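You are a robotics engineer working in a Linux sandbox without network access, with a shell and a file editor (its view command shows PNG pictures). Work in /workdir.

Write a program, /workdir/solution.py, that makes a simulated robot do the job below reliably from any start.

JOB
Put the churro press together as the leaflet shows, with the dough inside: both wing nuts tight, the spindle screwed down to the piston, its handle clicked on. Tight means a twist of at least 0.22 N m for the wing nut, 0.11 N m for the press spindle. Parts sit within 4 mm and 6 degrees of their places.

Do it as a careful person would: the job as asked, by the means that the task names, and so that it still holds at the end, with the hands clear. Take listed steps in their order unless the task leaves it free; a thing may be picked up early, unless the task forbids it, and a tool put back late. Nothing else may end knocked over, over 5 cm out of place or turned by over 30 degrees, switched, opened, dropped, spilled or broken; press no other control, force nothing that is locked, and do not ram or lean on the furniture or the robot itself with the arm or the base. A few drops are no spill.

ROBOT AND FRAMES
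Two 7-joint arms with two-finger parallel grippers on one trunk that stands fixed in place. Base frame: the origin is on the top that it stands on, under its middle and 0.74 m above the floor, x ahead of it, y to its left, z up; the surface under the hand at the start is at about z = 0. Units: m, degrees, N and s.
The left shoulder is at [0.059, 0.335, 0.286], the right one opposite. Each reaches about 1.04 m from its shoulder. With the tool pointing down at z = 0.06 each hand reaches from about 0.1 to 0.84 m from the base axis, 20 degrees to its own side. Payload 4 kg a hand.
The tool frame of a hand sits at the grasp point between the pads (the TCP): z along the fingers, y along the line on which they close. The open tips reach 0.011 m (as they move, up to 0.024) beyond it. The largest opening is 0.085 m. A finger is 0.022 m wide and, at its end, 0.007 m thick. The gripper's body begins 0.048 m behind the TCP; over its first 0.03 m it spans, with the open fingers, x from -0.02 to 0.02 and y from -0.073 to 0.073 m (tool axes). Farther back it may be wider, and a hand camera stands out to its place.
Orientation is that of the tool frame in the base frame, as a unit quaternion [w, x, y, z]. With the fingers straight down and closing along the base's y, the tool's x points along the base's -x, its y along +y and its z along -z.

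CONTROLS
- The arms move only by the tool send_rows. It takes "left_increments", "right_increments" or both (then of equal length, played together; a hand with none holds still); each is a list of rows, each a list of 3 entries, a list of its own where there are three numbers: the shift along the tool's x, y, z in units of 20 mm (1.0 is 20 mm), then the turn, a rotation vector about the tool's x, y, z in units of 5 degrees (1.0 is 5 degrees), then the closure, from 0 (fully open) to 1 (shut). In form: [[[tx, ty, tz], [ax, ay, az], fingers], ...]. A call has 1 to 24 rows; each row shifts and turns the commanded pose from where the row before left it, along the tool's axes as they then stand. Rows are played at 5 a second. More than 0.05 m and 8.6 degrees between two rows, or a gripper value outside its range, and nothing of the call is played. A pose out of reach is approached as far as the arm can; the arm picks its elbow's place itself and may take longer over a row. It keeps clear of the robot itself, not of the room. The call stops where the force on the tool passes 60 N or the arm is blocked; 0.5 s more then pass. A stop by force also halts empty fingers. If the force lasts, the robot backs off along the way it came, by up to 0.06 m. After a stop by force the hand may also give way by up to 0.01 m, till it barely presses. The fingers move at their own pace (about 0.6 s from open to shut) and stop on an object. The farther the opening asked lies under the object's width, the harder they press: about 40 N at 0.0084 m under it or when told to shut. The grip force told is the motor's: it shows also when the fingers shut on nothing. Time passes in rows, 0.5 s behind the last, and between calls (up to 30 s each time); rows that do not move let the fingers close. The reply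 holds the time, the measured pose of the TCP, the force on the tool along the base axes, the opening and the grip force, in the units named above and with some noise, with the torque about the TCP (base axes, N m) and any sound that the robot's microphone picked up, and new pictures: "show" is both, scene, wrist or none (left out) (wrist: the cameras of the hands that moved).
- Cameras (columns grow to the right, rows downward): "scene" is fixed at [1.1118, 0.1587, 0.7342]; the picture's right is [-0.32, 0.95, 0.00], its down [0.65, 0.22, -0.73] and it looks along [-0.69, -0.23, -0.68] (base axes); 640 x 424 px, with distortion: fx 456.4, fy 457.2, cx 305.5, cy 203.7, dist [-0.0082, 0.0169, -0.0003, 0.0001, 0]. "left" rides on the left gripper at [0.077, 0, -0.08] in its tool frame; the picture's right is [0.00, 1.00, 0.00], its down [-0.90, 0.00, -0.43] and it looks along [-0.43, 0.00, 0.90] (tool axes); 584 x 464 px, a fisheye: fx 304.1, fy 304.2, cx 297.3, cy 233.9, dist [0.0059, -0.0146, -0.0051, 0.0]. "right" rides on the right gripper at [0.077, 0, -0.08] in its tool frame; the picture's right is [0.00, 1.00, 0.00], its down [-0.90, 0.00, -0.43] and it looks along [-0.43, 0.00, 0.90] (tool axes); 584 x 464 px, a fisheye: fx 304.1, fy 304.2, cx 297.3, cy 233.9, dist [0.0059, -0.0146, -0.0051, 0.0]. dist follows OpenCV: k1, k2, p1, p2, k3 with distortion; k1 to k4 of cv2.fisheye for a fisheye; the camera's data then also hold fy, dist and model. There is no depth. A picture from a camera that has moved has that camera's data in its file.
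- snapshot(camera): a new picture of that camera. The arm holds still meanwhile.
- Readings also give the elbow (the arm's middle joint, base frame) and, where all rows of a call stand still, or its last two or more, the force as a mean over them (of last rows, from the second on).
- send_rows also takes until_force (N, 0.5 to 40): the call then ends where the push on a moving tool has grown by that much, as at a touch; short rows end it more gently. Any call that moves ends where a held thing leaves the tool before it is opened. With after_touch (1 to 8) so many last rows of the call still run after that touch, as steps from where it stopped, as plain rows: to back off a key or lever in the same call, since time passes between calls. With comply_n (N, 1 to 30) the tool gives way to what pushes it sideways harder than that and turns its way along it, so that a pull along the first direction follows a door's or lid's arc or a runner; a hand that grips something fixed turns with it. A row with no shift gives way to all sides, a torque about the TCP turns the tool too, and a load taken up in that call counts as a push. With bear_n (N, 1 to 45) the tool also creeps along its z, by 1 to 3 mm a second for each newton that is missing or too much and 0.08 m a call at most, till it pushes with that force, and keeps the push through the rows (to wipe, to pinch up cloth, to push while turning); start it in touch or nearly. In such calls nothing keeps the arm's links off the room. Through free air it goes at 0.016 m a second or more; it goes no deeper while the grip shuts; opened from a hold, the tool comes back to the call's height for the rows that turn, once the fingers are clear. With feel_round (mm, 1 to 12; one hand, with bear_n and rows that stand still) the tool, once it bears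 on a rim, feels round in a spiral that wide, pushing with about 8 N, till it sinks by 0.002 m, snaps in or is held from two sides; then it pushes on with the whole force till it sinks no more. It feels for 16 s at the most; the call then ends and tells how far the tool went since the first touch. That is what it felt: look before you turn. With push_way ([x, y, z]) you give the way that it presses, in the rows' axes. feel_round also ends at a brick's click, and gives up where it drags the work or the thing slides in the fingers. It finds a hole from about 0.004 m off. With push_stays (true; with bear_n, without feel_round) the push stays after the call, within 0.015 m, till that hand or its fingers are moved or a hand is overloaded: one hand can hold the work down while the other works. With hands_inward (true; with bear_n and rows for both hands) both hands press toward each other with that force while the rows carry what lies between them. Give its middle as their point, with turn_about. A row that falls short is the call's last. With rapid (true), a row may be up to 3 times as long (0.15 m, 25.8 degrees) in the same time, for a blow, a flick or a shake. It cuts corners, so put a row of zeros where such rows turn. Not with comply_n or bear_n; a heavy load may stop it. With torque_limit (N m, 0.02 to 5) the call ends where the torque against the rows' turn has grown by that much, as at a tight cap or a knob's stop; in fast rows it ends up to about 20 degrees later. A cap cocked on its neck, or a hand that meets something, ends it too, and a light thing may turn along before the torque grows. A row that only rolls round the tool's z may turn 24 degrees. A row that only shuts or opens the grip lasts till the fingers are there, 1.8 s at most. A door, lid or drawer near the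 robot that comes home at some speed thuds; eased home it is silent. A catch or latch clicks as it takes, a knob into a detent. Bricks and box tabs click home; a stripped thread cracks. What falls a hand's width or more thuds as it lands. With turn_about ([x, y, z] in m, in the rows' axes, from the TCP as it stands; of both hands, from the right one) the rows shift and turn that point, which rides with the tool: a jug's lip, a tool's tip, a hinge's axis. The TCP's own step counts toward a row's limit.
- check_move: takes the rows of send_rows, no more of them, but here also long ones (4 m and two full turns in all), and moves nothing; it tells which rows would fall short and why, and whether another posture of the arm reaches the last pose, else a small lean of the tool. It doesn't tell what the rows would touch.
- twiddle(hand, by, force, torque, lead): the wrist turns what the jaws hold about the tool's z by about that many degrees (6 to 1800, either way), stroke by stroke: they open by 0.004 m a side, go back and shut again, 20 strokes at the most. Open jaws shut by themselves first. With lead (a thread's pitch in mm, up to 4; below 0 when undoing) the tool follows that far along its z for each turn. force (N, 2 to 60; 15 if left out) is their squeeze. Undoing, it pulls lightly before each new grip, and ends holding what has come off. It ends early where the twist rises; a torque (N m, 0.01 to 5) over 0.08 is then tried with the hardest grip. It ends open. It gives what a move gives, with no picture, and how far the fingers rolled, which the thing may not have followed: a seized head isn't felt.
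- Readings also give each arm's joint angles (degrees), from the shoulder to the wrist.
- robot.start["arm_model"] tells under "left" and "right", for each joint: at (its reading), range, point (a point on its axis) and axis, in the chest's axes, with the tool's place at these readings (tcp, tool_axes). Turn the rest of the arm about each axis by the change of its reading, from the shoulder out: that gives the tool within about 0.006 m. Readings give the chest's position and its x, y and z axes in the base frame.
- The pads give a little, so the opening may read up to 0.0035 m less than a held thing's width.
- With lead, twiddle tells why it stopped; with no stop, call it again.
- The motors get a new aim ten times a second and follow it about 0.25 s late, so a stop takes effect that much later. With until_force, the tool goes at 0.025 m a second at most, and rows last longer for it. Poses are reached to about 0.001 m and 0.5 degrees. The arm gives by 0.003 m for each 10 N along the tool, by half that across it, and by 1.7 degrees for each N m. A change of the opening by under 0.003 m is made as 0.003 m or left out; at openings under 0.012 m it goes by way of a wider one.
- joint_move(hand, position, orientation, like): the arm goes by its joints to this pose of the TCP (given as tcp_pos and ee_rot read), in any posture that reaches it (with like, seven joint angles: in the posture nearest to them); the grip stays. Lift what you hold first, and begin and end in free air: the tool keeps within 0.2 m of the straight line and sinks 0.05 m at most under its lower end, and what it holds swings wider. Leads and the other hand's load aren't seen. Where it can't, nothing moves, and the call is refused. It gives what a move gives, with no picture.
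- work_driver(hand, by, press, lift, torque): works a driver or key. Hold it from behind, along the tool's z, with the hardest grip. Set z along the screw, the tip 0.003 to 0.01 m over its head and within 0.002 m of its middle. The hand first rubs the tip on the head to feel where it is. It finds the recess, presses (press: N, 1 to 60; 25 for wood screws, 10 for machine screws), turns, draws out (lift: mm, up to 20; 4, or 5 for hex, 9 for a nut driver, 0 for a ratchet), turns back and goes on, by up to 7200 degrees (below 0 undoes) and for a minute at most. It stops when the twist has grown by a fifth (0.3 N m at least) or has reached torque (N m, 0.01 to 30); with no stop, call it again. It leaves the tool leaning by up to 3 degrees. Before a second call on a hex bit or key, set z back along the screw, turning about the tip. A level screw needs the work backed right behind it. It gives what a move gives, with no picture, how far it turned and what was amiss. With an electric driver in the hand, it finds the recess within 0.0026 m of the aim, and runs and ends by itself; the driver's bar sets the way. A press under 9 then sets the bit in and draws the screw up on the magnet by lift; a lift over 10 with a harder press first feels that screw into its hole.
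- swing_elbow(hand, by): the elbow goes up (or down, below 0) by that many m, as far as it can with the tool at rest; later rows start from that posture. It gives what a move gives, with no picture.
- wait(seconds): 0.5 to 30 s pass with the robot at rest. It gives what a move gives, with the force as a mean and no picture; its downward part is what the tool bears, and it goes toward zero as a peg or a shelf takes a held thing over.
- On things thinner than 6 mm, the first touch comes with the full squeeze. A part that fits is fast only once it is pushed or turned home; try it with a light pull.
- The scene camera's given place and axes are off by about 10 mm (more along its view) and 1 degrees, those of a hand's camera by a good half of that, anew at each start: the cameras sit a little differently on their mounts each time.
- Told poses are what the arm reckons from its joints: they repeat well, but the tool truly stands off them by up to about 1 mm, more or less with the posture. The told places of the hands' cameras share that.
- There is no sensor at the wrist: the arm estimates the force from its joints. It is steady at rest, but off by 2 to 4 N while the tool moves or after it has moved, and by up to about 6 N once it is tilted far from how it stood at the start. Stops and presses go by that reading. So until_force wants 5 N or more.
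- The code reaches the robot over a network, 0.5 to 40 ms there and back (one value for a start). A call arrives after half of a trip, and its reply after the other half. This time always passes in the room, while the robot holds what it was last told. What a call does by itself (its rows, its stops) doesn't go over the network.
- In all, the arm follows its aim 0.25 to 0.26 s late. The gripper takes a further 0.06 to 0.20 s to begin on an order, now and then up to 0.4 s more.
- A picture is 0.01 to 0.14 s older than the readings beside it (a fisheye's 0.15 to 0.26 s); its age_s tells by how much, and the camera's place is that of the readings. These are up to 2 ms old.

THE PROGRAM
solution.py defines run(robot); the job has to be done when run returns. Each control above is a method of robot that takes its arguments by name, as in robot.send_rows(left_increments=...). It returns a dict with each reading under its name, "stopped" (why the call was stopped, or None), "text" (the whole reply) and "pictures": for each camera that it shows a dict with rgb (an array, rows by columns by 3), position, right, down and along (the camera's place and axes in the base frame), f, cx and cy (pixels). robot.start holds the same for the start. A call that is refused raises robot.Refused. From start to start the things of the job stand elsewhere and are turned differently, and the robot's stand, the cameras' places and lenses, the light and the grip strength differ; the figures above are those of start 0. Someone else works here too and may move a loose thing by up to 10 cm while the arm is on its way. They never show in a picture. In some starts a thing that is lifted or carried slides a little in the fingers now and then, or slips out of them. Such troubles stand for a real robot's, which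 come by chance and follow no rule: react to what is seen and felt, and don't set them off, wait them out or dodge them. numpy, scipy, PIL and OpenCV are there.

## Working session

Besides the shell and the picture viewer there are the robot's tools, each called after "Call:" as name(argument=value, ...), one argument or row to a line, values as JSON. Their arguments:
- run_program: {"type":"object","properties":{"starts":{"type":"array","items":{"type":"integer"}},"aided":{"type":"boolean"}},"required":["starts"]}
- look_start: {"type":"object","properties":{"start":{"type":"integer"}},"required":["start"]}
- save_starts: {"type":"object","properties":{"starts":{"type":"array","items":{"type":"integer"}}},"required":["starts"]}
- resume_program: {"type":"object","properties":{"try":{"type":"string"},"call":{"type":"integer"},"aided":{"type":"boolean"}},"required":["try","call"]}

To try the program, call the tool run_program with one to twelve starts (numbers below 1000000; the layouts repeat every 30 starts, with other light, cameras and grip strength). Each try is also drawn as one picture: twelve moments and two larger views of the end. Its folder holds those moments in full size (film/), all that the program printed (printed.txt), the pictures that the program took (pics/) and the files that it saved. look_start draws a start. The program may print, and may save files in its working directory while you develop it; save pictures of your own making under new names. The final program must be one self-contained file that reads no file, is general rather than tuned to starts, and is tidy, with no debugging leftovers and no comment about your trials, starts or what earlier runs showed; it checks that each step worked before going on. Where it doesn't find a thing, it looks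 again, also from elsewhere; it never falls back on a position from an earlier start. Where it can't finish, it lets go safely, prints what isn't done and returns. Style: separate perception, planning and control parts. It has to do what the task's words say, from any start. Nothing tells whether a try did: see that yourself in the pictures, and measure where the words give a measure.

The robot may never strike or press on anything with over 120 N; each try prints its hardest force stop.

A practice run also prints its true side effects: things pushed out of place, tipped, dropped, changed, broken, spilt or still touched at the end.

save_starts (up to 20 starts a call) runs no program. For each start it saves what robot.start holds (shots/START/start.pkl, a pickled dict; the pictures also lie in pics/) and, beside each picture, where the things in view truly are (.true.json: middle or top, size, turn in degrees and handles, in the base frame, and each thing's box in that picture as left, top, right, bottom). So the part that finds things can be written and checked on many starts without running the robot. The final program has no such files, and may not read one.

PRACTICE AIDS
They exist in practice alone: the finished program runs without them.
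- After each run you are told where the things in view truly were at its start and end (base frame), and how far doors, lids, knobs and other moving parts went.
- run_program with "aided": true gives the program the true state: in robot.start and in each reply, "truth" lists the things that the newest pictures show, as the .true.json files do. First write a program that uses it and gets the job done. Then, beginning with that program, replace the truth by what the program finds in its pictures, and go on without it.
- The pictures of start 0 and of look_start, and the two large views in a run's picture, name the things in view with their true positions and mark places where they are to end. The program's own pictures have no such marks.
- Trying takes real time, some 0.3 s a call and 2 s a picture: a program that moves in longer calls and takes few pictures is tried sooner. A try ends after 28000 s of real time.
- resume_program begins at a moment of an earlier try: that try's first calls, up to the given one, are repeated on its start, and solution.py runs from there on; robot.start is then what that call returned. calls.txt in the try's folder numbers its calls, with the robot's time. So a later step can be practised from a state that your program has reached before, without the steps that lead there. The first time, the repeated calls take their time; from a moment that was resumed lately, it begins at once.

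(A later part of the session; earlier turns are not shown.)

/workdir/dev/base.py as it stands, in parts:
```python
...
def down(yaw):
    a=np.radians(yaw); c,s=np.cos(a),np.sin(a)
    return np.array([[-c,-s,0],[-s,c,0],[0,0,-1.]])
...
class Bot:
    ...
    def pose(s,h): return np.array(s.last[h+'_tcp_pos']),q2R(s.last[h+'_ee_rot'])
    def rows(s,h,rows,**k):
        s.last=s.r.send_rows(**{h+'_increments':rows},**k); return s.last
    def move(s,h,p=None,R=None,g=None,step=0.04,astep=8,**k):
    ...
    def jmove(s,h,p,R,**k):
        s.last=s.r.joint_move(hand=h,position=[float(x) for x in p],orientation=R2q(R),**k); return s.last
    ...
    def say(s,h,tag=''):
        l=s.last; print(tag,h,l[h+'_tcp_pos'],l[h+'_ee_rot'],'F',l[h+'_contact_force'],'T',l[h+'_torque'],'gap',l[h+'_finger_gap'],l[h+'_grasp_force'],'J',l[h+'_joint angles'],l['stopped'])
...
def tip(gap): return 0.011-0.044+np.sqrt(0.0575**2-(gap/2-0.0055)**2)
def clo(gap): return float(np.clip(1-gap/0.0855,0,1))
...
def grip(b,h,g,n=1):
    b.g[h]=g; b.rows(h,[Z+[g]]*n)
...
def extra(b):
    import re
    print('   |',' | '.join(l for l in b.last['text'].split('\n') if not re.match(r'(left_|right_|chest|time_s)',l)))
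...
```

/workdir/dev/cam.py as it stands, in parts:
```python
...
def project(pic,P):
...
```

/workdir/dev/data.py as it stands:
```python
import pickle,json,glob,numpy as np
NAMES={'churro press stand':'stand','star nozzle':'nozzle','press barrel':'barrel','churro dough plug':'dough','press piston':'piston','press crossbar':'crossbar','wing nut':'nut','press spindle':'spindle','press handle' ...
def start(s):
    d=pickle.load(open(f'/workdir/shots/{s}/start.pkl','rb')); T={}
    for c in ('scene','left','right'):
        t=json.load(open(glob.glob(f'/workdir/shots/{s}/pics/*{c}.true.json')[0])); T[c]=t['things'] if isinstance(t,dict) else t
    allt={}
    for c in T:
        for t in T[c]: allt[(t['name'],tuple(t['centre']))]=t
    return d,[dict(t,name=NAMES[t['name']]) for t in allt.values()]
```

```bash
cd /workdir/dev; cat > reach.py <<'EOF'
from data import *
SH={'L':np.array([.0598,.3354,.2858]),'R':np.array([.0598,-.3354,.2858])}
def d(h,xy,z): return np.linalg.norm(np.array([xy[0],xy[1],z+.3095])-SH[h])
for s in range(30):
    _,T=start(s); st=[t for t in T if t['name']=='stand'][0]; c=np.array(st['centre'][:2]); y=np.radians(st['yaw']); u=np.array([np.cos(y),np.sin(y)])*.055
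    o=f"{s:2d} ctr.29 L{d('L',c,.29):.3f} R{d('R',c,.29):.3f} studs.24 L{d('L',c+u,.24):.3f},{d('L',c-u,.24):.3f} R{d('R',c+u,.24):.3f},{d('R',c-u,.24):.3f} |"
    for n in 'nozzle barrel dough piston crossbar nut spindle handle'.split():
        for t in T:
            if t['name']==n: o+=f" {n[:3]} {d('L',t['centre'],.03):.2f}/{d('R',t['centre'],.03):.2f}"
    print(o.replace('0.','.'))
EOF
python3 reach.py; python3 -c "
import pickle; g=pickle.load(open('g3.pkl','rb')); print({k:round(v*1e3,1) for k,v in g.items() if k.split('.')[1] not in 'x y yaw Z'.split()})"
```

```text
 0 ctr.29 L.703 R.647 studs.24 L.632,.732 R.617,.637 | noz .62/.35 bar .52/.22 dou .65/.25 pis .47/.33 cro .60/.75 nut .66/.73 nut .70/.83 spi .58/.85 han .52/.74
 1 ctr.29 L.671 R.621 studs.24 L.698,.600 R.604,.595 | noz .62/.35 bar .52/.22 dou .65/.25 pis .47/.33 cro .60/.76 nut .66/.73 nut .71/.83 spi .59/.85 han .52/.74
 2 ctr.29 L.633 R.602 studs.24 L.615,.609 R.627,.530 | noz .62/.35 bar .52/.22 dou .65/.25 pis .47/.33 cro .58/.74 nut .65/.71 nut .69/.81 spi .56/.84 han .50/.73
 3 ctr.29 L.648 R.683 studs.24 L.597,.658 R.690,.637 | noz .74/.57 bar .73/.40 dou .82/.55 pis .64/.43 cro .49/.76 nut .58/.79 nut .57/.87 spi .40/.80 han .41/.70
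 4 ctr.29 L.677 R.622 studs.24 L.606,.706 R.581,.621 | noz .62/.35 bar .52/.22 dou .65/.25 pis .47/.33 cro .60/.75 nut .66/.72 nut .71/.82 spi .59/.85 han .52/.74
 5 ctr.29 L.609 R.609 studs.24 L.592,.583 R.634,.537 | noz .62/.35 bar .52/.22 dou .65/.25 pis .47/.33 cro .60/.76 nut .65/.73 nut .70/.83 spi .59/.87 han .52/.76
 6 ctr.29 L.617 R.615 studs.24 L.597,.594 R.640,.543 | noz .62/.35 bar .52/.22 dou .65/.25 pis .47/.33 cro .60/.75 nut .66/.73 nut .70/.83 spi .58/.85 han .52/.74
 7 ctr.29 L.681 R.622 studs.24 L.614,.705 R.566,.634 | noz .62/.35 bar .52/.22 dou .65/.25 pis .47/.33 cro .59/.76 nut .65/.73 nut .70/.83 spi .57/.85 han .51/.74
 8 ctr.29 L.575 R.654 studs.24 L.554,.551 R.681,.583 | noz .68/.63 bar .78/.54 dou .79/.67 pis .67/.49 cro .26/.62 nut .33/.68 nut .26/.72 spi .15/.59 han .25/.53
 9 ctr.29 L.691 R.629 studs.24 L.620,.721 R.595,.621 | noz .62/.35 bar .52/.22 dou .65/.25 pis .47/.33 cro .61/.77 nut .66/.73 nut .72/.83 spi .61/.87 han .54/.76
10 ctr.29 L.610 R.621 studs.24 L.594,.583 R.647,.549 | noz .62/.35 bar .52/.22 dou .65/.25 pis .47/.33 cro .63/.77 nut .68/.74 nut .73/.84 spi .62/.87 han .55/.76
11 ctr.29 L.658 R.618 studs.24 L.685,.586 R.617,.575 | noz .62/.35 bar .52/.22 dou .65/.25 pis .47/.33 cro .60/.75 nut .66/.73 nut .70/.83 spi .58/.85 han .52/.74
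12 ctr.29 L.651 R.607 studs.24 L.639,.622 R.632,.534 | noz .62/.35 bar .52/.22 dou .65/.25 pis .47/.33 cro .60/.75 nut .66/.73 nut .70/.83 spi .57/.84 han .51/.73
13 ctr.29 L.681 R.627 studs.24 L.673,.650 R.653,.555 | noz .62/.35 bar .52/.22 dou .65/.25 pis .47/.33 cro .62/.76 nut .68/.74 nut .73/.84 spi .61/.86 han .54/.75
14 ctr.29 L.637 R.605 studs.24 L.622,.611 R.630,.532 | noz .62/.35 bar .52/.22 dou .65/.25 pis .47/.33 cro .61/.74 nut .67/.72 nut .71/.82 spi .59/.84 han .53/.73
15 ctr.29 L.666 R.686 studs.24 L.619,.672 R.695,.636 | noz .74/.57 bar .73/.40 dou .82/.55 pis .64/.43 cro .50/.76 nut .59/.80 nut .57/.87 spi .40/.78 han .42/.70
16 ctr.29 L.644 R.618 studs.24 L.622,.625 R.642,.548 | noz .62/.35 bar .52/.22 dou .65/.25 pis .47/.33 cro .63/.76 nut .70/.74 nut .74/.84 spi .61/.86 han .55/.75
17 ctr.29 L.640 R.607 studs.24 L.628,.611 R.632,.534 | noz .62/.35 bar .52/.22 dou .65/.25 pis .47/.33 cro .60/.75 nut .66/.73 nut .70/.83 spi .58/.85 han .52/.74
18 ctr.29 L.565 R.650 studs.24 L.493,.586 R.633,.626 | noz .68/.63 bar .78/.54 dou .79/.67 pis .67/.49 cro .25/.60 nut .32/.66 nut .24/.70 spi .15/.57 han .25/.52
19 ctr.29 L.640 R.614 studs.24 L.626,.614 R.639,.541 | noz .62/.35 bar .52/.22 dou .65/.25 pis .47/.33 cro .62/.76 nut .68/.73 nut .73/.83 spi .61/.86 han .55/.75
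20 ctr.29 L.752 R.676 studs.24 L.770,.697 R.642,.671 | noz .81/.55 bar .82/.40 dou .90/.55 pis .72/.40 cro .54/.70 nut .63/.74 nut .60/.81 spi .43/.72 han .46/.63
21 ctr.29 L.650 R.589 studs.24 L.678,.578 R.575,.558 | noz .62/.35 bar .52/.22 dou .65/.25 pis .47/.33 cro .59/.74 nut .64/.70 nut .70/.80 spi .59/.85 han .52/.74
22 ctr.29 L.607 R.567 studs.24 L.585,.586 R.589,.494 | noz .63/.30 bar .55/.17 dou .68/.21 pis .49/.28 cro .57/.71 nut .63/.67 nut .67/.77 spi .55/.81 han .49/.70
23 ctr.29 L.643 R.604 studs.24 L.629,.616 R.629,.531 | noz .62/.35 bar .52/.22 dou .65/.25 pis .47/.33 cro .63/.75 nut .69/.73 nut .73/.83 spi .60/.84 han .54/.73
24 ctr.29 L.636 R.611 studs.24 L.621,.609 R.636,.539 | noz .62/.35 bar .52/.22 dou .65/.25 pis .47/.33 cro .62/.77 nut .67/.74 nut .72/.84 spi .61/.87 han .54/.76
25 ctr.29 L.649 R.615 studs.24 L.615,.642 R.542,.641 | noz .62/.35 bar .52/.22 dou .65/.25 pis .47/.33 cro .60/.76 nut .66/.73 nut .71/.83 spi .58/.85 han .52/.74
26 ctr.29 L.617 R.578 studs.24 L.594,.596 R.601,.506 | noz .63/.30 bar .55/.17 dou .68/.21 pis .49/.28 cro .58/.70 nut .65/.68 nut .68/.78 spi .55/.80 han .49/.69
27 ctr.29 L.695 R.615 studs.24 L.680,.672 R.547,.637 | noz .62/.35 bar .52/.22 dou .65/.25 pis .47/.33 cro .63/.75 nut .69/.72 nut .73/.82 spi .61/.84 han .55/.73
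28 ctr.29 L.665 R.623 studs.24 L.646,.644 R.648,.553 | noz .62/.35 bar .52/.22 dou .65/.25 pis .47/.33 cro .60/.75 nut .66/.73 nut .70/.83 spi .58/.85 han .52/.74
29 ctr.29 L.641 R.667 studs.24 L.593,.648 R.677,.616 | noz .74/.57 bar .73/.40 dou .82/.55 pis .64/.43 cro .51/.77 nut .60/.80 nut .59/.88 spi .42/.81 han .43/.72
{'nozzle.rf': np.float64(27.9), 'nozzle.zf': np.float64(1.1), 'nozzle.ri': np.float64(17.8), 'nozzle.rb': np.float64(12.0), 'nozzle.zb': np.float64(4.9), 'nozzle.rs': np.float64(23.1), 'nozzle.zs': np.float64(17.6), 'plug.r': np.float64(22.3), 'plug.zt': np.float64(43.0), 'plug.zb': np.float64(1.8), 'piston.r': np.float64(23.3), 'piston.zd': np.float64(11.5), 'piston.rs': np.float64(8.9), 'piston.zt': np.float64(46.2), 'barrel.r': np.float64(27.2), 'barrel.ri': np.float64(23.9), 'barrel.zo': np.float64(87.2), 'barrel.zi': np.float64(86.4), 'stand.s': np.float64(55.2), 'stand.zp': np.float64(11.6), 'stand.ro': np.float64(34.3), 'stand.ri': np.float64(30.4), 'stand.zr': np.float64(73.4), 'stand.rh': np.float64(17.0), 'stand.zh': np.float64(62.1), 'stand.rp': np.float64(7.4), 'stand.rt': np.float64(3.9), 'stand.zt': np.float64(203.3), 'stand.zs': np.float64(176.6), 'crossbar.a': np.float64(69.8), 'crossbar.b': np.float64(14.9), 'crossbar.z': np.float64(13.1), 'crossbar.rh': np.float64(4.6), 'crossbar.s': np.float64(55.0), 'crossbar.rb': np.float64(11.0), 'crossbar.ri': np.float64(6.4), 'crossbar.zb': np.float64(14.2), 'nut.r': np.float64(8.4), 'nut.z': np.float64(11.0), 'nut.ri': np.float64(4.4), 'spindle.r': np.float64(14.7), 'spindle.z0': np.float64(46.6), 'spindle.z1': np.float64(58.4), 'spindle.rp': np.float64(4.7), 'spindle.zt': np.float64(70.5), 'spindle.rs': np.float64(5.8), 'spindle.rk': np.float64(10.6), 'spindle.zk': np.float64(20.9), 'handle.r':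 np.float64(11.9), 'handle.z': np.float64(17.6), 'handle.l': np.float64(20.3), 'handle.c': np.float64(33.7), 'handle.b': np.float64(7.3), 'handle.z1': np.float64(15.1), 'handle.z0': np.float64(2.6), 'left.0': np.float64(-2.4), 'left.1': np.float64(1.2), 'left.2': np.float64(-7.6), 'left.3': np.float64(4.6), 'left.4': np.float64(10.8), 'left.5': np.float64(-9.2), 'right.0': np.float64(-1.4), 'right.1': np.float64(5.7), 'right.2': np.float64(2.2), 'right.3': np.float64(-4.1), 'right.4': np.float64(9.4), 'right.5': np.float64(4.5)}
```

```bash
cd /workdir/dev; cat > lf.py <<'EOF'
from data import *; from cam import *; import cv2
ims=[]
for s in (5,16,22,8):
    d,T=start(s); t=[t for t in T if t['name']=='leaflet'][0]; print(s,t)
    pic=d['pictures']['scene']; im=(255*(pic['rgb']/255.)**.7).astype('u1'); y=np.radians(t['yaw']); u=np.array([np.cos(y),np.sin(y),0]); v=np.array([-u[1],u[0],0]); c=np.array(t['centre']); sz=np.array(t['size'])/2
    C=np.array([c+a*sz[0]*u+b*sz[1]*v+[0,0,k*sz[2]] for a in(-1,1) for b in(-1,1) for k in(-1,1)]); uv=project(pic,C).astype(int)
    for i in range(8):
        for j in (1,2,4):
            if i&j: cv2.line(im,tuple(uv[i]),tuple(uv[i^j]),(255,0,255),1)
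    ims.append(im)
cv2.imwrite('../pics/t.png',np.vstack([np.hstack(ims[:2]),np.hstack(ims[2:])])[...,::-1])
for s in range(30):
    d,T=start(s); t=[t for t in T if t['name']=='leaflet'][0]; print(s,t['centre'],t['yaw'],[(n['centre'][:2],n['yaw']) for n in T if n['name']=='nut'])
EOF
python3 lf.py
```

```text
5 {'name': 'leaflet', 'centre': [0.254, 0.25, 0.133], 'size': [0.42, 0.193, 0.265], 'yaw': 51.0, 'tilt': 0, 'foot_top_z': [0.0, 0.265], 'box': [388, -93, 632, 205]}
16 {'name': 'leaflet', 'centre': [0.289, 0.285, 0.133], 'size': [0.42, 0.193, 0.265], 'yaw': 42.0, 'tilt': 0, 'foot_top_z': [0.0, 0.265], 'box': [550, -14, 632, 200]}
22 {'name': 'leaflet', 'centre': [0.221, 0.216, 0.133], 'size': [0.42, 0.193, 0.265], 'yaw': 52.0, 'tilt': 0, 'foot_top_z': [0.0, 0.265], 'box': [492, -59, 628, 166]}
8 {'name': 'leaflet', 'centre': [0.278, -0.256, 0.133], 'size': [0.42, 0.193, 0.265], 'yaw': 138.0, 'tilt': 0, 'foot_top_z': [0.0, 0.265], 'box': [-35, -99, 385, 214]}
0 [0.238, 0.209, 0.133] 46.0 [([0.665, 0.071], 45.0), ([0.735, 0.141], 45.0)]
1 [0.291, 0.269, 0.133] 41.0 [([0.661, 0.07], 42.0), ([0.736, 0.136], 42.0)]
2 [0.223, 0.207, 0.133] 40.0 [([0.646, 0.07], 44.0), ([0.718, 0.139], 44.0)]
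3 [0.226, -0.044, 0.133] 90.0 [([0.624, 0.219], 88.0), ([0.627, 0.319], 88.0)]
4 [0.226, 0.211, 0.133] 46.0 [([0.659, 0.069], 41.0), ([0.734, 0.135], 41.0)]
5 [0.254, 0.25, 0.133] 51.0 [([0.655, 0.081], 39.0), ([0.734, 0.144], 39.0)]
6 [0.277, 0.261, 0.133] 46.0 [([0.665, 0.071], 45.0), ([0.735, 0.141], 45.0)]
7 [0.231, 0.224, 0.133] 40.0 [([0.659, 0.083], 44.0), ([0.73, 0.153], 44.0)]
8 [0.278, -0.256, 0.133] 138.0 [([0.38, 0.265], 133.0), ([0.312, 0.339], 133.0)]
9 [0.243, 0.231, 0.133] 48.0 [([0.666, 0.071], 37.0), ([0.746, 0.131], 37.0)]
10 [0.298, 0.294, 0.133] 47.0 [([0.679, 0.06], 38.0), ([0.758, 0.121], 38.0)]
11 [0.227, 0.208, 0.133] 46.0 [([0.665, 0.071], 45.0), ([0.735, 0.141], 45.0)]
12 [0.215, 0.204, 0.133] 49.0 [([0.664, 0.072], 47.0), ([0.732, 0.145], 47.0)]
13 [0.212, 0.201, 0.133] 41.0 [([0.683, 0.059], 42.0), ([0.757, 0.126], 42.0)]
14 [0.231, 0.208, 0.133] 43.0 [([0.663, 0.051], 42.0), ([0.736, 0.119], 42.0)]
15 [0.217, -0.038, 0.133] 92.0 [([0.633, 0.214], 92.0), ([0.63, 0.314], 92.0)]
16 [0.289, 0.285, 0.133] 42.0 [([0.692, 0.05], 43.0), ([0.765, 0.119], 43.0)]
17 [0.249, 0.221, 0.133] 44.0 [([0.665, 0.071], 45.0), ([0.735, 0.141], 45.0)]
18 [0.285, -0.257, 0.133] 138.0 [([0.359, 0.252], 133.0), ([0.291, 0.325], 133.0)]
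19 [0.214, 0.21, 0.133] 42.0 [([0.678, 0.056], 39.0), ([0.755, 0.119], 39.0)]
20 [0.205, -0.036, 0.133] 86.0 [([0.647, 0.115], 88.0), ([0.65, 0.215], 88.0)]
21 [0.239, 0.218, 0.133] 46.0 [([0.637, 0.058], 34.0), ([0.719, 0.115], 34.0)]
22 [0.221, 0.216, 0.133] 52.0 [([0.615, 0.044], 40.0), ([0.692, 0.108], 40.0)]
23 [0.2, 0.188, 0.133] 46.0 [([0.679, 0.041], 43.0), ([0.753, 0.109], 43.0)]
24 [0.253, 0.22, 0.133] 46.0 [([0.675, 0.067], 40.0), ([0.751, 0.132], 40.0)]
25 [0.28, 0.269, 0.133] 40.0 [([0.665, 0.069], 43.0), ([0.738, 0.137], 43.0)]
26 [0.224, 0.19, 0.133] 45.0 [([0.629, 0.035], 45.0), ([0.7, 0.106], 45.0)]
27 [0.232, 0.226, 0.133] 40.0 [([0.677, 0.035], 41.0), ([0.752, 0.101], 41.0)]
28 [0.23, 0.224, 0.133] 52.0 [([0.665, 0.071], 45.0), ([0.735, 0.141], 45.0)]
29 [0.205, -0.05, 0.133] 83.0 [([0.641, 0.212], 85.0), ([0.65, 0.311], 85.0)]
```

View /workdir/pics/t.png

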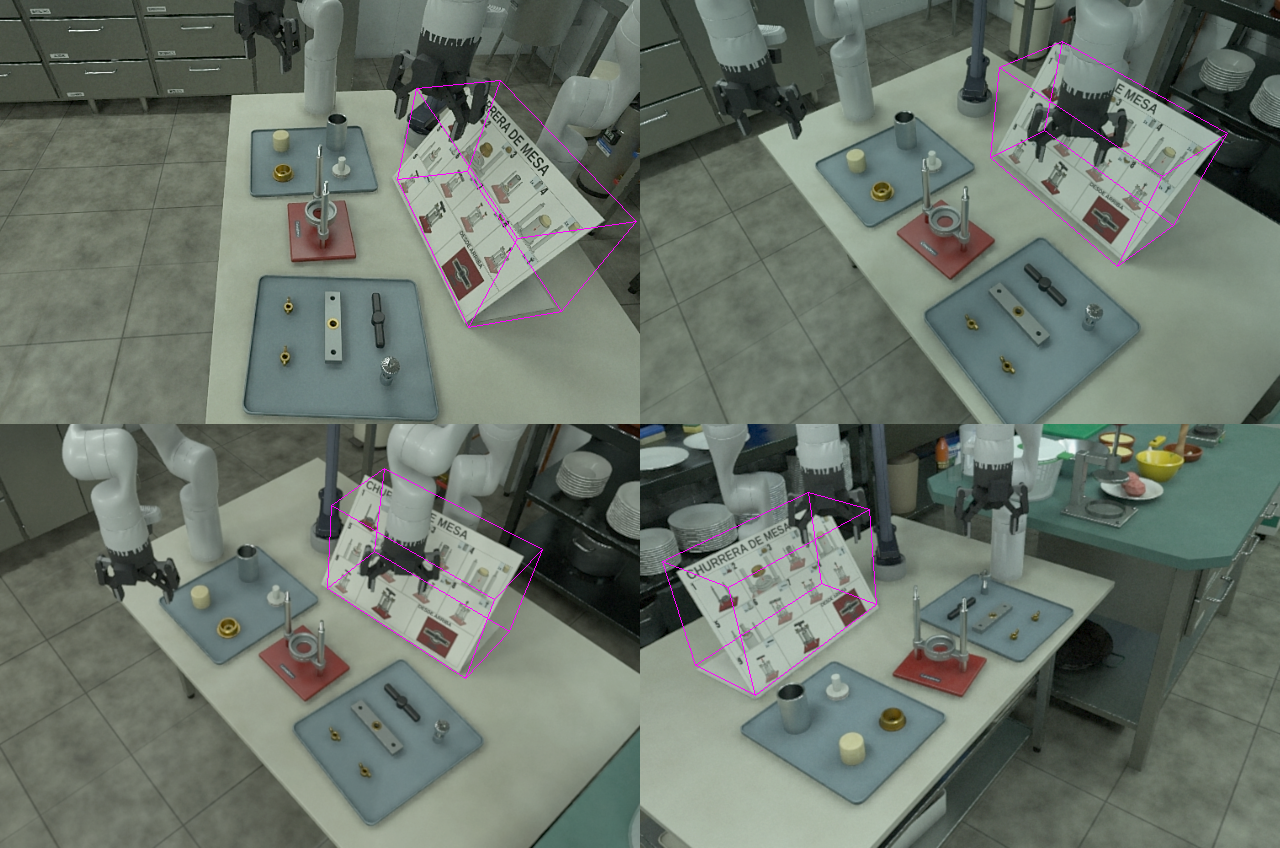

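```bash
cd /workdir; cat > dev/e15.py <<'EOF'
import time
def run(robot):
    b=Bot(robot)
    def chk(h,pts,tag):
        p,R=b.pose(h); rows=[]
        for q,Q in pts:
            q=np.array(q,float); rows.append([(R.T@(q-p)/0.02).tolist(),(np.degrees(Rot.from_matrix(R.T@Q).as_rotvec())/5).tolist(),0]); p,R=q,Q
        t=time.time()
        try:
            r=robot.check_move(**{h+'_increments':rows}); print('CHECK',tag,round(time.time()-t,2),{k:v for k,v in r.items() if k not in('pictures','truth','text')},'|',r['text'])
        except robot.Refused as e: print('REFUSED',tag,e)
    for h,s in (('left',1),('right',-1)):
        p,R=b.pose(h); b.move(h,[p[0],p[1],0.36],R)
        b.jmove(h,[0.42,0.33*s,0.36],down(180),like=[0,10,0,85,0,85,0]); b.say(h,'home'); print(b.last[h+'_elbow'],b.last['time_s'])
    T={t['name']:t for t in robot.snapshot(camera='scene')['truth']}
    x,y,_=T['press barrel']['centre']
    for yw in (-120,-60,-180):
        chk('right',[([.3,-.25,.33],down(-150)),([x,y,.33],down(yw)),([x,y,.088],down(yw))],f'R barrel {yw}')
    chk('left',[([.3,.1,.33],down(150)),([x,y,.33],down(100)),([x,y,.088],down(100))],'L barrel')
    chk('left',[([.6,.14,.25],down(160)),([.76,.14,.1],down(160)),([.765,.12,.03],down(160)),([.6,.14,.25],down(160))],'L far')
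    chk('left',[([.6,.14,.25],down(160))],'L ok')
    h='left'
    b.move(h,[.5,.1,.3],down(160)); b.say(h,'m'); 
    r=robot.swing_elbow(hand=h,by=0.2); b.last=r; b.say(h,'swing'); print(r[h+'_elbow'],r['time_s']); extra(b)
    b.move(h,[.5,.1,.3],down(100)); b.say(h,'m'); print(b.last[h+'_elbow'],b.last['time_s'])
    r=robot.swing_elbow(hand=h,by=0.2); b.last=r; b.say(h,'swing'); print(r[h+'_elbow'],r['time_s']); extra(b)
    for k in range(2):
        b.jmove(h,[.5,.1,.31+k*.01],down(100),like=b.last[h+'_joint angles']); b.say(h,'null'); print(b.last['time_s']); extra(b)
    b.move(h,[.42,.33,.36],down(180))
    h='right'; x,y,_=T['churro dough plug']['centre']; R=down(-150)
    b.move(h,[x+.05,y,.33],R); b.move(h,[x,y,.09],R,g=clo(.065)); b.say(h,'hover'); T={t['name']:t for t in robot.snapshot(camera=h)['truth']}; x,y,_=T['churro dough plug']['centre']
    b.move(h,[x+.001,y,.09],R); b.move(h,[x+.001,y,.035+tip(.04)],R); b.say(h,'at')
    for g in (.040,.036):
        grip(b,h,clo(g),3); b.say(h,f'g{g}'); extra(b)
    grip(b,h,clo(.065)); b.move(h,[x,y,.12],R); print([t for t in robot.snapshot(camera=h)['truth'] if 'dough' in t['name']])
EOF
cat dev/base.py dev/e15.py > solution.py
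```

```text
(no output)
```

Call:
run_program(
  starts=[22,16],
  aided=true,
)

```text
start 22: the program ran to its end; ended at 42 s after 28 calls; force stops 0; side effects: none; picture: runs/020_start22/film.png
truly, at the start (base frame, m): churro press stand middle [0.424, -0.035, 0.103], turned 45.0 degrees; star nozzle middle [0.339, -0.226, 0.014], turned 45.0 degrees; press barrel middle [0.152, -0.202, 0.048], turned 45.0 degrees; churro dough plug middle [0.258, -0.308, 0.027], turned 45.0 degrees; press piston middle [0.233, -0.12, 0.028], turned 45.0 degrees; press crossbar middle [0.588, 0.132, 0.011], turned 40.0 degrees; wing nut middle [0.615, 0.044, 0.014], turned 40.0 degrees; wing nut middle [0.692, 0.108, 0.014], turned 40.0 degrees; press spindle middle [0.603, 0.262, 0.04], turned 40.0 degrees; press handle middle [0.522, 0.188, 0.014], turned 40.0 degrees; leaflet middle [0.221, 0.216, 0.133], turned 52.0 degrees; churro press tray middle [0.6, 0.156, 0.013], turned 40.0 degrees; churro press tray middle [0.244, -0.216, 0.006], turned 45.0 degrees
truly, at the end (base frame, m): churro press stand middle [0.424, -0.035, 0.103], turned 45.0 degrees; star nozzle middle [0.339, -0.226, 0.014], turned 45.0 degrees; press barrel middle [0.152, -0.202, 0.048], turned 45.0 degrees; churro dough plug middle [0.258, -0.308, 0.027], turned 45.0 degrees; press piston middle [0.233, -0.12, 0.028], turned 45.0 degrees; press crossbar middle [0.588, 0.132, 0.011], turned 40.0 degrees; wing nut middle [0.615, 0.044, 0.014], turned 40.0 degrees; wing nut middle [0.692, 0.108, 0.014], turned 40.0 degrees; press spindle middle [0.603, 0.262, 0.04], turned 40.0 degrees; press handle middle [0.522, 0.188, 0.014], turned 40.0 degrees; churro press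 tray middle [0.244, -0.216, 0.006], turned 45.0 degrees; leaflet middle [0.221, 0.216, 0.133], turned 52.0 degrees; churro press tray middle [0.6, 0.156, 0.013], turned 40.0 degrees
el 0.14 {'stopped': None, 'every row is in reach': ''} | every row is in reach
CHECK L far 0.16 {'stopped': None, 'every row is in reach': ''} | every row is in reach
CHECK L ok 0.1 {'stopped': None, 'every row is in reach': ''} | every row is in reach
m left [0.4995, 0.1003, 0.3022] [0.002, 0.985, -0.174, 0.0] F [0.7, -1.0, 0.4] T [0.1, 0.21, -0.09] gap 0.0851 0.1 J [20.0, 26.9, -12.2, 73.0, 5.3, 80.7, -11.7] None
swing left [0.4995, 0.1001, 0.302] [0.002, 0.985, -0.174, 0.0] F [0.7, -0.9, 0.5] T [0.08, 0.2, -0.1] gap 0.0851 0.0 J [20.0, 26.9, -12.2, 72.9, 5.3, 80.7, -11.7] None
[0.2399, 0.27, 0.6619] 22.7
   | left hand out of reach, approached as far as the arm can: row 1
m left [0.5001, 0.0988, 0.2992] [0.0, 0.767, -0.642, 0.001] F [0.4, 0.3, 0.9] T [0.0, -0.01, 0.01] gap 0.0851 0.0 J [12.8, 28.6, -25.1, 72.9, 11.9, 80.9, 42.8] None
[0.2561, 0.2921, 0.6559] 25.6
swing left [0.4999, 0.0989, 0.2995] [0.0, 0.767, -0.642, 0.001] F [0.4, 0.3, 0.3] T [0.0, 0.15, 0.08] gap 0.0851 0.0 J [21.4, 26.9, -10.2, 73.3, 4.6, 80.1, 48.6] None
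[0.2381, 0.266, 0.6621] 26.9
   | left hand out of reach, approached as far as the arm can: row 1
null left [0.5001, 0.1, 0.3105] [0.0, 0.767, -0.642, 0.001] F [0.0, -0.1, -0.7] T [0.18, 0.08, -0.06] gap 0.0851 0.0 J [21.3, 26.6, -10.3, 71.7, 4.6, 82.0, 48.8] None
27.8
   | 
null left [0.4997, 0.0999, 0.3201] [0.0, 0.767, -0.642, 0.001] F [0.1, 0.9, -1.2] T [-0.04, 0.16, 0.07] gap 0.0851 0.1 J [21.3, 26.3, -10.3, 70.4, 4.6, 83.6, 48.8] None
28.6
   | 
hover right [0.2594, -0.3084, 0.1008] [0.0, 0.966, 0.259, -0.003] F [-0.3, -0.2, 0.1] T [0.07, 0.22, 0.07] gap 0.0651 0.0 J [-30.0, 15.5, -42.5, 144.9, 24.3, 26.1, -3.7] None
at right [0.2599, -0.3083, 0.0971] [-0.001, 0.966, 0.258, -0.004] F [-0.2, 0.3, 0.4] T [-0.1, 0.04, -0.09] gap 0.0651 0.1 J [-43.3, 23.8, -62.4, 144.8, 43.0, 31.5, -25.8] None
g0.04 right [0.2598, -0.3082, 0.097] [-0.001, 0.966, 0.258, -0.004] F [-0.3, 0.3, 0.4] T [-0.11, 0.04, -0.09] gap 0.04 0.1 J [-43.2, 23.7, -62.3, 144.8, 42.9, 31.4, -25.7] None
   | right joints allow a turn about the tool's z of: [170.0, -250.0]
g0.036 right [0.2598, -0.3082, 0.097] [-0.001, 0.966, 0.258, -0.004] F [-0.2, 0.3, 0.4] T [-0.1, 0.03, -0.09] gap 0.0361 0.1 J [-43.2, 23.7, -62.3, 144.8, 43.0, 31.4, -25.7] None
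   | right joints allow a turn about the tool's z of: [170.0, -250.0]
[{'name': 'churro dough plug', 'centre': [0.258, -0.308, 0.027], 'size': [0.044, 0.044, 0.045], 'yaw': 45.0, 'tilt': 0, 'foot_top_z': [0.004, 0.049]}]

start 16: the program ran to its end; ended at 41 s after 28 calls; force stops 0; side effects: none; picture: runs/020_start16/film.png
truly, at the start (base frame, m): churro press stand middle [0.492, -0.024, 0.103], turned 52.0 degrees; star nozzle middle [0.375, -0.191, 0.014], turned 45.0 degrees; press barrel middle [0.187, -0.166, 0.048], turned 45.0 degrees; churro dough plug middle [0.293, -0.272, 0.027], turned 45.0 degrees; press piston middle [0.269, -0.085, 0.028], turned 45.0 degrees; press crossbar middle [0.659, 0.136, 0.011], turned 43.0 degrees; wing nut middle [0.692, 0.05, 0.014], turned 43.0 degrees; wing nut middle [0.765, 0.119, 0.014], turned 43.0 degrees; press spindle middle [0.666, 0.267, 0.04], turned 43.0 degrees; press handle middle [0.59, 0.188, 0.014], turned 43.0 degrees; leaflet middle [0.289, 0.285, 0.133], turned 42.0 degrees; churro press tray middle [0.67, 0.16, 0.013], turned 43.0 degrees; churro press tray middle [0.279, -0.18, 0.006], turned 45.0 degrees
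truly, at the end (base frame, m): churro press stand middle [0.492, -0.024, 0.103], turned 52.0 degrees; star nozzle middle [0.375, -0.191, 0.014], turned 45.0 degrees; press barrel middle [0.187, -0.166, 0.048], turned 45.0 degrees; churro dough plug middle [0.293, -0.272, 0.027], turned 44.0 degrees; press piston middle [0.269, -0.085, 0.028], turned 45.0 degrees; press crossbar middle [0.659, 0.136, 0.011], turned 43.0 degrees; wing nut middle [0.692, 0.05, 0.014], turned 43.0 degrees; wing nut middle [0.765, 0.119, 0.014], turned 43.0 degrees; press spindle middle [0.666, 0.267, 0.04], turned 43.0 degrees; press handle middle [0.59, 0.188, 0.014], turned 43.0 degrees; churro press tray middle [0.279, -0.18, 0.006], turned 45.0 degrees; leaflet middle [0.289, 0.285, 0.133], turned 42.0 degrees
 in reach': ''} | every row is in reach
m left [0.5002, 0.1006, 0.3017] [0.002, 0.985, -0.171, -0.001] F [-0.7, 0.7, -0.9] T [-0.1, -0.2, -0.11] gap 0.0852 0.0 J [20.2, 27.0, -11.8, 72.8, 5.1, 80.7, -11.8] None
swing left [0.5011, 0.1007, 0.3011] [0.002, 0.985, -0.17, -0.001] F [-0.9, 0.4, -0.7] T [-0.08, -0.23, -0.08] gap 0.0852 0.0 J [20.1, 27.1, -11.7, 72.8, 5.1, 80.7, -11.8] None
[0.241, 0.2702, 0.6609] 22.4
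   | left hand out of reach, approached as far as the arm can: row 1
m left [0.4992, 0.0995, 0.2998] [0.001, 0.765, -0.644, -0.001] F [-0.5, 0.5, 0.1] T [0.15, -0.22, -0.12] gap 0.0852 0.1 J [12.9, 28.6, -24.9, 72.8, 11.7, 81.2, 43.3] None
[0.2548, 0.2908, 0.6572] 25.3
swing left [0.4991, 0.099, 0.2999] [0.001, 0.765, -0.644, -0.001] F [-0.4, 0.4, 0.0] T [0.13, -0.19, -0.01] gap 0.0852 0.1 J [20.8, 27.0, -11.2, 73.1, 5.0, 80.4, 48.5] None
[0.239, 0.268, 0.661] 26.6
   | left hand out of reach, approached as far as the arm can: row 1
null left [0.5, 0.1008, 0.3104] [0.001, 0.765, -0.644, -0.001] F [-1.5, -0.4, -1.4] T [0.15, -0.37, -0.24] gap 0.0852 0.0 J [20.6, 26.7, -11.3, 71.6, 5.0, 82.2, 48.8] None
27.4
   | 
null left [0.5002, 0.1004, 0.3202] [0.001, 0.765, -0.644, 0.0] F [-1.0, 1.4, -2.3] T [-0.17, -0.47, -0.14] gap 0.0852 0.0 J [20.7, 26.6, -11.3, 70.0, 5.0, 83.9, 48.9] None
28.2
   | 
hover right [0.2923, -0.2721, 0.0905] [-0.001, 0.967, 0.255, -0.001] F [1.4, 1.1, 1.0] T [-0.26, 0.18, 0.19] gap 0.0652 0.0 J [7.5, 16.7, -7.4, 140.6, 5.3, 23.1, 10.0] None
at right [0.2933, -0.2718, 0.057] [0.0, 0.966, 0.259, -0.002] F [0.1, -1.8, 0.3] T [0.35, -0.1, 0.04] gap 0.0652 0.1 J [9.7, 23.6, -4.9, 142.7, 7.9, 14.1, 8.2] None
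g0.04 right [0.2933, -0.2718, 0.0575] [-0.001, 0.966, 0.259, -0.001] F [0.3, -1.9, 0.4] T [0.33, -0.05, 0.03] gap 0.042 4.1 J [9.8, 23.5, -4.9, 142.8, 7.8, 14.1, 8.1] stopped in row 3 (right hand): the held thing left the tool; the commanded pose is now the measured one
   | right joints allow a turn about the tool's z of: [270.0, -240.0] | stopped in row 3 (right hand): the held thing left the tool; the commanded pose is now the measured one
g0.036 right [0.2934, -0.2719, 0.0582] [-0.001, 0.966, 0.259, -0.001] F [0.7, -1.9, 1.7] T [0.38, -0.05, 0.02] gap 0.038 9.8 J [9.7, 23.4, -4.9, 142.7, 7.8, 14.2, 8.2] None
   | right joints allow a turn about the tool's z of: [270.0, -240.0]
[{'name': 'churro dough plug', 'centre': [0.293, -0.272, 0.027], 'size': [0.044, 0.044, 0.045], 'yaw': 44.0, 'tilt': 0, 'foot_top_z': [0.004, 0.049]}]
```

```bash
cd /workdir; ls runs; cut -c1-700 runs/020_start22/printed.txt
```

```text
002_start1
004_start0
005_start3
006_start3
007_start3
008_start3
009_start3
010_start3
011_start3
012_start3
013_start3
014_start3
015_start3
016_start3
017_start3
018_start3
019_start3
020_start16
020_start22
home left [0.4205, 0.3308, 0.3598] [-0.002, 1.0, 0.001, -0.001] F [0.2, -0.9, 0.9] T [0.3, 0.13, 0.0] gap 0.0851 0.0 J [-5.6, 6.8, -6.3, 89.5, 0.9, 83.9, -0.8] None
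[0.109, 0.3402, 0.704] 8.8
home right [0.42, -0.3299, 0.3598] [0.002, 1.0, 0.001, 0.001] F [0.4, 0.1, -0.3] T [0.02, 0.17, 0.0] gap 0.0851 0.0 J [-4.1, 6.6, -4.7, 89.7, 0.8, 83.6, -0.5] None
[0.1069, -0.3389, 0.7041] 18.9
CHECK R barrel -120 0.47 {'stopped': None, 'right hand would fall short': 'row 3 (row 3: joint 4 at its end (1 is at the shoulder); short by 0.061 m and 0.0 degrees; no clear posture reaches the last pose from here; it does with the tool turned by [-14.0, -4.0, 0.0] degrees about the base axes)'} | right hand would fall short: row 3 (row 3: joint 4 at its end (1 is at the shoulder); short by 0.061 m and 0.0 degrees; no clear posture reaches the last pose from here; it does with the tool turned by [-14.0, -4.0, 0.0] degrees about the base axes)
CHECK R barrel -60 0.56 {'stopped': None, 'right hand would fall short': 'row 3 (row 3: joint 4 at its end (1 is at the shoulder); short by 0.067 m and 0.0 degrees; no clear posture reaches the last pose from here; it does with the tool turned by [-7.0, 13.0, 0.0] degrees about the base axes)'} | right hand would fall short: row 3 (row 3: joint 4 at its end (1 is at the shoulder); short by 0.067 m and 0.0 degrees; no clear posture reaches the last pose from here; it does with the tool turned by [-7.0, 13.0, 0.0] degrees about the base axes)
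CHECK R barrel -180 0.4 {'stopped': None, 'right hand would fall short': 'row 3 (row 3: joint 4 at its end (1 is at the shoulder); short by 0.061 m and 0.0 degrees; no clear posture reaches the last pose from here; it does with the tool turned by [-15.0, 0.0, 0.0] degrees about the base axes)'} | right hand would fall short: row 3 (row 3: joint 4 at its end (1 is at the shoulder); short by 0.061 m and 0.0 degrees; no clear posture reaches the last pose from here; it does with the tool turned by [-15.0, 0.0, 0.0] degrees about the base axes)
CHECK L barrel 0.14 {'stopped': None, 'every row is in reach': ''} | every row is in reach
CHECK L far 0.16 {'stopped': None, 'every row is in reach': ''} | every row is in reach
CHECK L ok 0.1 {'stopped': None, 'every row is in reach': ''} | every row is in reach
m left [0.4995, 0.1003, 0.3022] [0.002, 0.985, -0.174, 0.0] F [0.7, -1.0, 0.4] T [0.1, 0.21, -0.09] gap 0.0851 0.1 J [20.0, 26.9, -12.2, 73.0, 5.3, 80.7, -11.7] None
swing left [0.4995, 0.1001, 0.302] [0.002, 0.985, -0.174, 0.0] F [0.7, -0.9, 0.5] T [0.08, 0.2, -0.1] gap 0.0851 0.0 J [20.0, 26.9, -12.2, 72.9, 5.3, 80.7, -11.7] None
[0.2399, 0.27, 0.6619] 22.7
   | left hand out of reach, approached as far as the arm can: row 1
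m left [0.5001, 0.0988, 0.2992] [0.0, 0.767, -0.642, 0.001] F [0.4, 0.3, 0.9] T [0.0, -0.01, 0.01] gap 0.0851 0.0 J [12.8, 28.6, -25.1, 72.9, 11.9, 80.9, 42.8] None
[0.2561, 0.2921, 0.6559] 25.6
swing left [0.4999, 0.0989, 0.2995] [0.0, 0.767, -0.642, 0.001] F [0.4, 0.3, 0.3] T [0.0, 0.15, 0.08] gap 0.0851 0.0 J [21.4, 26.9, -10.2, 73.3, 4.6, 80.1, 48.6] None
[0.2381, 0.266, 0.6621] 26.9
   | left hand out of reach, approached as far as the arm can: row 1
null left [0.5001, 0.1, 0.3105] [0.0, 0.767, -0.642, 0.001] F [0.0, -0.1, -0.7] T [0.18, 0.08, -0.06] gap 0.0851 0.0 J [21.3, 26.6, -10.3, 71.7, 4.6, 82.0, 48.8] None
27.8
   | 
null left [0.4997, 0.0999, 0.3201] [0.0, 0.767, -0.642, 0.001] F [0.1, 0.9, -1.2] T [-0.04, 0.16, 0.07] gap 0.0851 0.1 J [21.3, 26.3, -10.3, 70.4, 4.6, 83.6, 48.8] None
28.6
   | 
hover right [0.2594, -0.3084, 0.1008] [0.0, 0.966, 0.259, -0.003] F [-0.3, -0.2, 0.1] T [0.07, 0.22, 0.07] gap 0.0651 0.0 J [-30.0, 15.5, -42.5, 144.9, 24.3, 26.1, -3.7] None
at right [0.2599, -0.3083, 0.0971] [-0.001, 0.966, 0.258, -0.004] F [-0.2, 0.3, 0.4] T [-0.1, 0.04, -0.09] gap 0.0651 0.1 J [-43.3, 23.8, -62.4, 144.8, 43.0, 31.5, -25.8] None
g0.04 right [0.2598, -0.3082, 0.097] [-0.001, 0.966, 0.258, -0.004] F [-0.3, 0.3, 0.4] T [-0.11, 0.04, -0.09] gap 0.04 0.1 J [-43.2, 23.7, -62.3, 144.8, 42.9, 31.4, -25.7] None
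   | right joints allow a turn about the tool's z of: [170.0, -250.0]
g0.036 right [0.2598, -0.3082, 0.097] [-0.001, 0.966, 0.258, -0.004] F [-0.2, 0.3, 0.4] T [-0.1, 0.03, -0.09] gap 0.0361 0.1 J [-43.2, 23.7, -62.3, 144.8, 43.0, 31.4, -25.7] None
   | right joints allow a turn about the tool's z of: [170.0, -250.0]
[{'name': 'churro dough plug', 'centre': [0.258, -0.308, 0.027], 'size': [0.044, 0.044, 0.045], 'yaw': 45.0, 'tilt': 0, 'foot_top_z': [0.004, 0.049]}]
```

```bash
cd /workdir; grep -h -i -B0 "gap 0.0[34]" runs/00[789]_start3/printed.txt runs/010_start3/printed.txt | sed -e 's/\[[-0-9., ]*\] F/ F/; s/ J \[.*\]//' | cut -c1-200 | head -50; cat dev/e4.py | head -30; ls -la --time-style=full-iso runs/020_start22/film.png runs/020_start16/film.png runs/020_start16/pics runs/020_start22/pics
```

```text
grip right [0.6009, -0.1694, 0.0377]  F [0.7, 1.1, -0.1] T [-0.22, 0.38, 0.08] gap 0.0455 37.7 None
lift right [0.6007, -0.1705, 0.0677]  F [-0.6, 0.1, -2.8] T [0.0, 0.13, -0.04] gap 0.0455 38.2 None
--
over right [0.5426, 0.0347, 0.1187]  F [0.3, -0.6, -3.2] T [0.14, 0.14, 0.16] gap 0.0455 37.5 None
--
down right [0.5424, 0.0355, 0.0971]  F [1.1, 0.0, -3.0] T [-0.02, 0.24, 0.15] gap 0.0455 37.5 stopped in row 6 (right hand): the force on the tool changed by as much as was asked; the commanded pose n
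--
gap0.047 right [0.6012, -0.2796, 0.0676]  F [0.3, 8.1, 34.6] T [0.6, 1.54, -0.28] gap 0.0493 9.9 None
gap0.0435 right [0.6008, -0.2797, 0.0688]  F [1.2, 8.7, 36.1] T [0.91, 1.58, -0.38] gap 0.0455 8.9 None
grip right [0.6008, -0.2797, 0.0688]  F [1.2, 8.7, 36.1] T [0.91, 1.58, -0.38] gap 0.0455 8.9 None
lift right [0.6, -0.2881, 0.0728]  F [0.5, 5.2, 13.0] T [0.22, 0.73, -0.26] gap 0.044 2.9 None
--
over right [0.5422, 0.0341, 0.2159]  F [-1.4, 1.2, -0.4] T [-0.11, 0.0, 0.01] gap 0.0431 0.1 None
down right [0.5421, 0.0352, 0.1766]  F [1.9, -0.3, 0.3] T [0.02, 0.48, 0.22] gap 0.0431 0.1 None
--
at right [0.45, -0.1698, 0.0597]  F [-0.1, -1.0, -0.1] T [0.22, 0.04, 0.32] gap 0.0431 0.0 None
--
open right [0.5418, 0.0352, 0.1789]  F [-1.0, -0.1, 0.3] T [0.08, -0.07, 0.27] gap 0.0304 0.1 None
--
grip right [0.601, -0.1698, 0.0377]  F [-0.4, -0.6, 0.4] T [0.16, 0.1, 0.24] gap 0.0455 37.4 None
lift right [0.6008, -0.1695, 0.068]  F [-1.1, -0.6, -2.4] T [0.05, -0.17, 0.06] gap 0.0455 37.6 None
--
over right [0.542, 0.0357, 0.1191]  F [0.2, 0.2, -1.4] T [0.14, 0.04, 0.2] gap 0.0455 37.9 None
down right [0.5427, 0.0356, 0.0965]  F [-0.1, -1.0, 5.0] T [-0.01, 0.36, 0.26] gap 0.0455 38.1 None
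--
gap0.0505 right [0.6015, -0.2844, 0.0568]  F [-0.8, 0.0, 0.0] T [0.09, 0.15, 0.3] gap 0.0499 0.0 None
gap0.047 right [0.6015, -0.2844, 0.0568]  F [-0.8, 0.0, 0.0] T [0.08, 0.15, 0.29] gap 0.0473 0.1 None
gap0.0435 right [0.6015, -0.2845, 0.0569]  F [-0.8, -0.1, 0.3] T [0.1, 0.14, 0.29] gap 0.0431 0.7 None
grip right [0.6015, -0.2845, 0.0569]  F [-0.8, -0.1, 0.3] T [0.1, 0.14, 0.29] gap 0.0431 0.7 None
lift right [0.5995, -0.2844, 0.0875]  F [0.8, -0.4, -0.8] T [0.33, 0.33, -0.01] gap 0.0429 0.2 None
--
over right [0.5411, 0.0355, 0.2155]  F [1.0, -1.3, -0.1] T [0.36, -0.01, 0.05] gap 0.0431 0.0 None
down right [0.5431, 0.0359, 0.1772]  F [0.6, -0.9, 2.2] T [0.0, 0.16, 0.4] gap 0.0431 0.1 None
--
at right [0.4507, -0.1687, 0.0605]  F [0.1, -0.3, -1.5] T [0.17, -0.02, 0.35] gap 0.0431 0.0 None
--
open right [0.5425, 0.0353, 0.1788]  F [0.0, -1.6, -0.9] T [0.3, -0.05, 0.17] gap 0.0304 0.2 None
--
gap0.0403 right [0.6013, -0.2842, 0.0572]  F [-1.1, 0.1, 1.0] T [0.08, 0.13, 0.3] gap 0.0405 3.6 None
--
lift right [0.5998, -0.2848, 0.0896]  F [1.6, -0.6, -0.8] T [0.21, 0.23, -0.05] gap 0.0405 3.6 None
--
down right [0.5426, 0.0356, 0.1786]  F [0.1, 0.1, -0.4] T [-0.01, 0.07, 0.44] gap 0.0392 0.0 None
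--
gap0.0393 right [0.6013, -0.2842, 0.0565]  F [-0.1, -0.3, 0.3] T [0.19, 0.23, 0.37] gap 0.04 0.9 stopped in row 3 (right hand): the held thing left the tool; the commanded pose is now the measured one
--
lift right [0.6009, -0.2847, 0.0896]  F [1.8, -0.7, -1.4] T [0.15, 0.34, -0.04] gap 0.04 1.2 None
--
wait right [0.6009, -0.2847, 0.0896]  F [1.8, -0.7, -1.3] T [0.16, 0.33, -0.05] gap 0.04 2.2 None
--
def run(robot):
    b=Bot(robot); h='right'
    b.move('left',[0.45,0.45,0.35])
    S=np.array([0.5421,0.0353]); R=down(50.5)
    for name,xy,w,ht,depth,seat,g in (('nozzle',(0.6008,-0.1697),0.046,0.020,0.008,0.062,1),('barrel',(0.4506,-0.2848),0.055,0.088,0.025,0.065,1),('dough',(0.6009,-0.2849),0.044,0.045,0.014,0.082,None),('piston',(0.4506,-0.1698),0.018,0.048,0.016,0.127,1)):
        print('=====',name)
        off=ht-depth+tip(w)
        b.move(h,[*xy,0.26],R,g=clo(w+0.025))
        b.move(h,[*xy,0.004+ht+0.04],R)
        b.snap(h,name+'_pre')
        c=np.array([t for t in robot.snapshot(camera='scene')['truth']+robot.snapshot(camera=h)['truth'] if name in t['name']][0]['centre'][:2])+[0.0007,0.0002]
        if np.linalg.norm(c-xy)>0.002:
            xy=c; print('moved',c); b.move(h,[*xy,0.004+ht+0.04],R)
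        fine(b,h,np.array([*xy,0.004+off]),R)
        b.say(h,'at')
        if g is None:
            for gap in (0.0505,0.047,0.0435):
                grip(b,h,clo(gap),3); b.say(h,f'gap{gap}')
        else: grip(b,h,g)
        b.say(h,'grip')
        b.move(h,[*xy,0.004+off+0.03],R,step=0.01); b.say(h,'lift'); b.snap(h,name+'_held'); tr(b,name)
        b.move(h,[*xy,0.215+off],R); b.move(h,[*S,0.215+off],R)
        z0={'nozzle':0.085,'barrel':0.092,'dough':0.162,'piston':0.162}[name]
        fine(b,h,np.array([*S,z0+off]),R); b.say(h,'over'); b.snap(h,name+'_over')
        z1=seat-0.004 if name!='dough' else 0.153-(ht-depth)+0.002
        b.move(h,[*S,z1+off],R,step=0.005,until_force=8); b.say(h,'down'); extra(b); print('bottom z',b.pose(h)[0][2]-off)
        tr(b,name)
        grip(b,h,clo(w+0.012)); extra(b); b.say(h,'open'); tr(b,name,'stand')
        b.move(h,[*S,0.26],R); b.snap(h,name+'_done')
-rw-r--r-- 1 agent agent 1211864 1970-01-01 00:00:00.000000000 +0000 runs/020_start16/film.png
-rw-r--r-- 1 agent agent 1252769 1970-01-01 00:00:00.000000000 +0000 runs/020_start22/film.png

runs/020_start16/pics:
total 2000
drwxr-xr-x 2 agent agent   4096 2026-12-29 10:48:05.804380817 +0000 .
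drwxr-xr-x 4 agent agent   4096 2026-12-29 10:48:14.430799992 +0000 ..
-rw-r--r-- 1 agent agent    268 1970-01-01 00:00:00.000000000 +0000 000_left.json
-rw-r--r-- 1 agent agent 377908 1970-01-01 00:00:00.000000000 +0000 000_left.png
-rw-r--r-- 1 agent agent    272 1970-01-01 00:00:00.000000000 +0000 000_right.json
-rw-r--r-- 1 agent agent 321999 1970-01-01 00:00:00.000000000 +0000 000_right.png
-rw-r--r-- 1 agent agent    276 1970-01-01 00:00:00.000000000 +0000 000_scene.json
-rw-r--r-- 1 agent agent 359492 1970-01-01 00:00:00.000000000 +0000 000_scene.png
-rw-r--r-- 1 agent agent    276 1970-01-01 00:00:00.000000000 +0000 007_scene.json
-rw-r--r-- 1 agent agent 361162 1970-01-01 00:00:00.000000000 +0000 007_scene.png
-rw-r--r-- 1 agent agent    278 1970-01-01 00:00:00.000000000 +0000 025_right.json
-rw-r--r-- 1 agent agent 286786 1970-01-01 00:00:00.000000000 +0000 025_right.png
-rw-r--r-- 1 agent agent    277 1970-01-01 00:00:00.000000000 +0000 033_right.json
-rw-r--r-- 1 agent agent 293143 1970-01-01 00:00:00.000000000 +0000 033_right.png

runs/020_start22/pics:
total 2312
drwxr-xr-x 2 agent agent   4096 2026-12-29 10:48:00.520530227 +0000 .
drwxr-xr-x 4 agent agent   4096 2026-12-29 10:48:10.658799833 +0000 ..
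-rw-r--r-- 1 agent agent    270 1970-01-01 00:00:00.000000000 +0000 000_left.json
-rw-r--r-- 1 agent agent 329682 1970-01-01 00:00:00.000000000 +0000 000_left.png
-rw-r--r-- 1 agent agent    272 1970-01-01 00:00:00.000000000 +0000 000_right.json
-rw-r--r-- 1 agent agent 455981 1970-01-01 00:00:00.000000000 +0000 000_right.png
-rw-r--r-- 1 agent agent    276 1970-01-01 00:00:00.000000000 +0000 000_scene.json
-rw-r--r-- 1 agent agent 340385 1970-01-01 00:00:00.000000000 +0000 000_scene.png
-rw-r--r-- 1 agent agent    276 1970-01-01 00:00:00.000000000 +0000 007_scene.json
-rw-r--r-- 1 agent agent 340946 1970-01-01 00:00:00.000000000 +0000 007_scene.png
-rw-r--r-- 1 agent agent    278 1970-01-01 00:00:00.000000000 +0000 025_right.json
-rw-r--r-- 1 agent agent 423719 1970-01-01 00:00:00.000000000 +0000 025_right.png
-rw-r--r-- 1 agent agent    274 1970-01-01 00:00:00.000000000 +0000 034_right.json
-rw-r--r-- 1 agent agent 426133 1970-01-01 00:00:00.000000000 +0000 034_right.png
```

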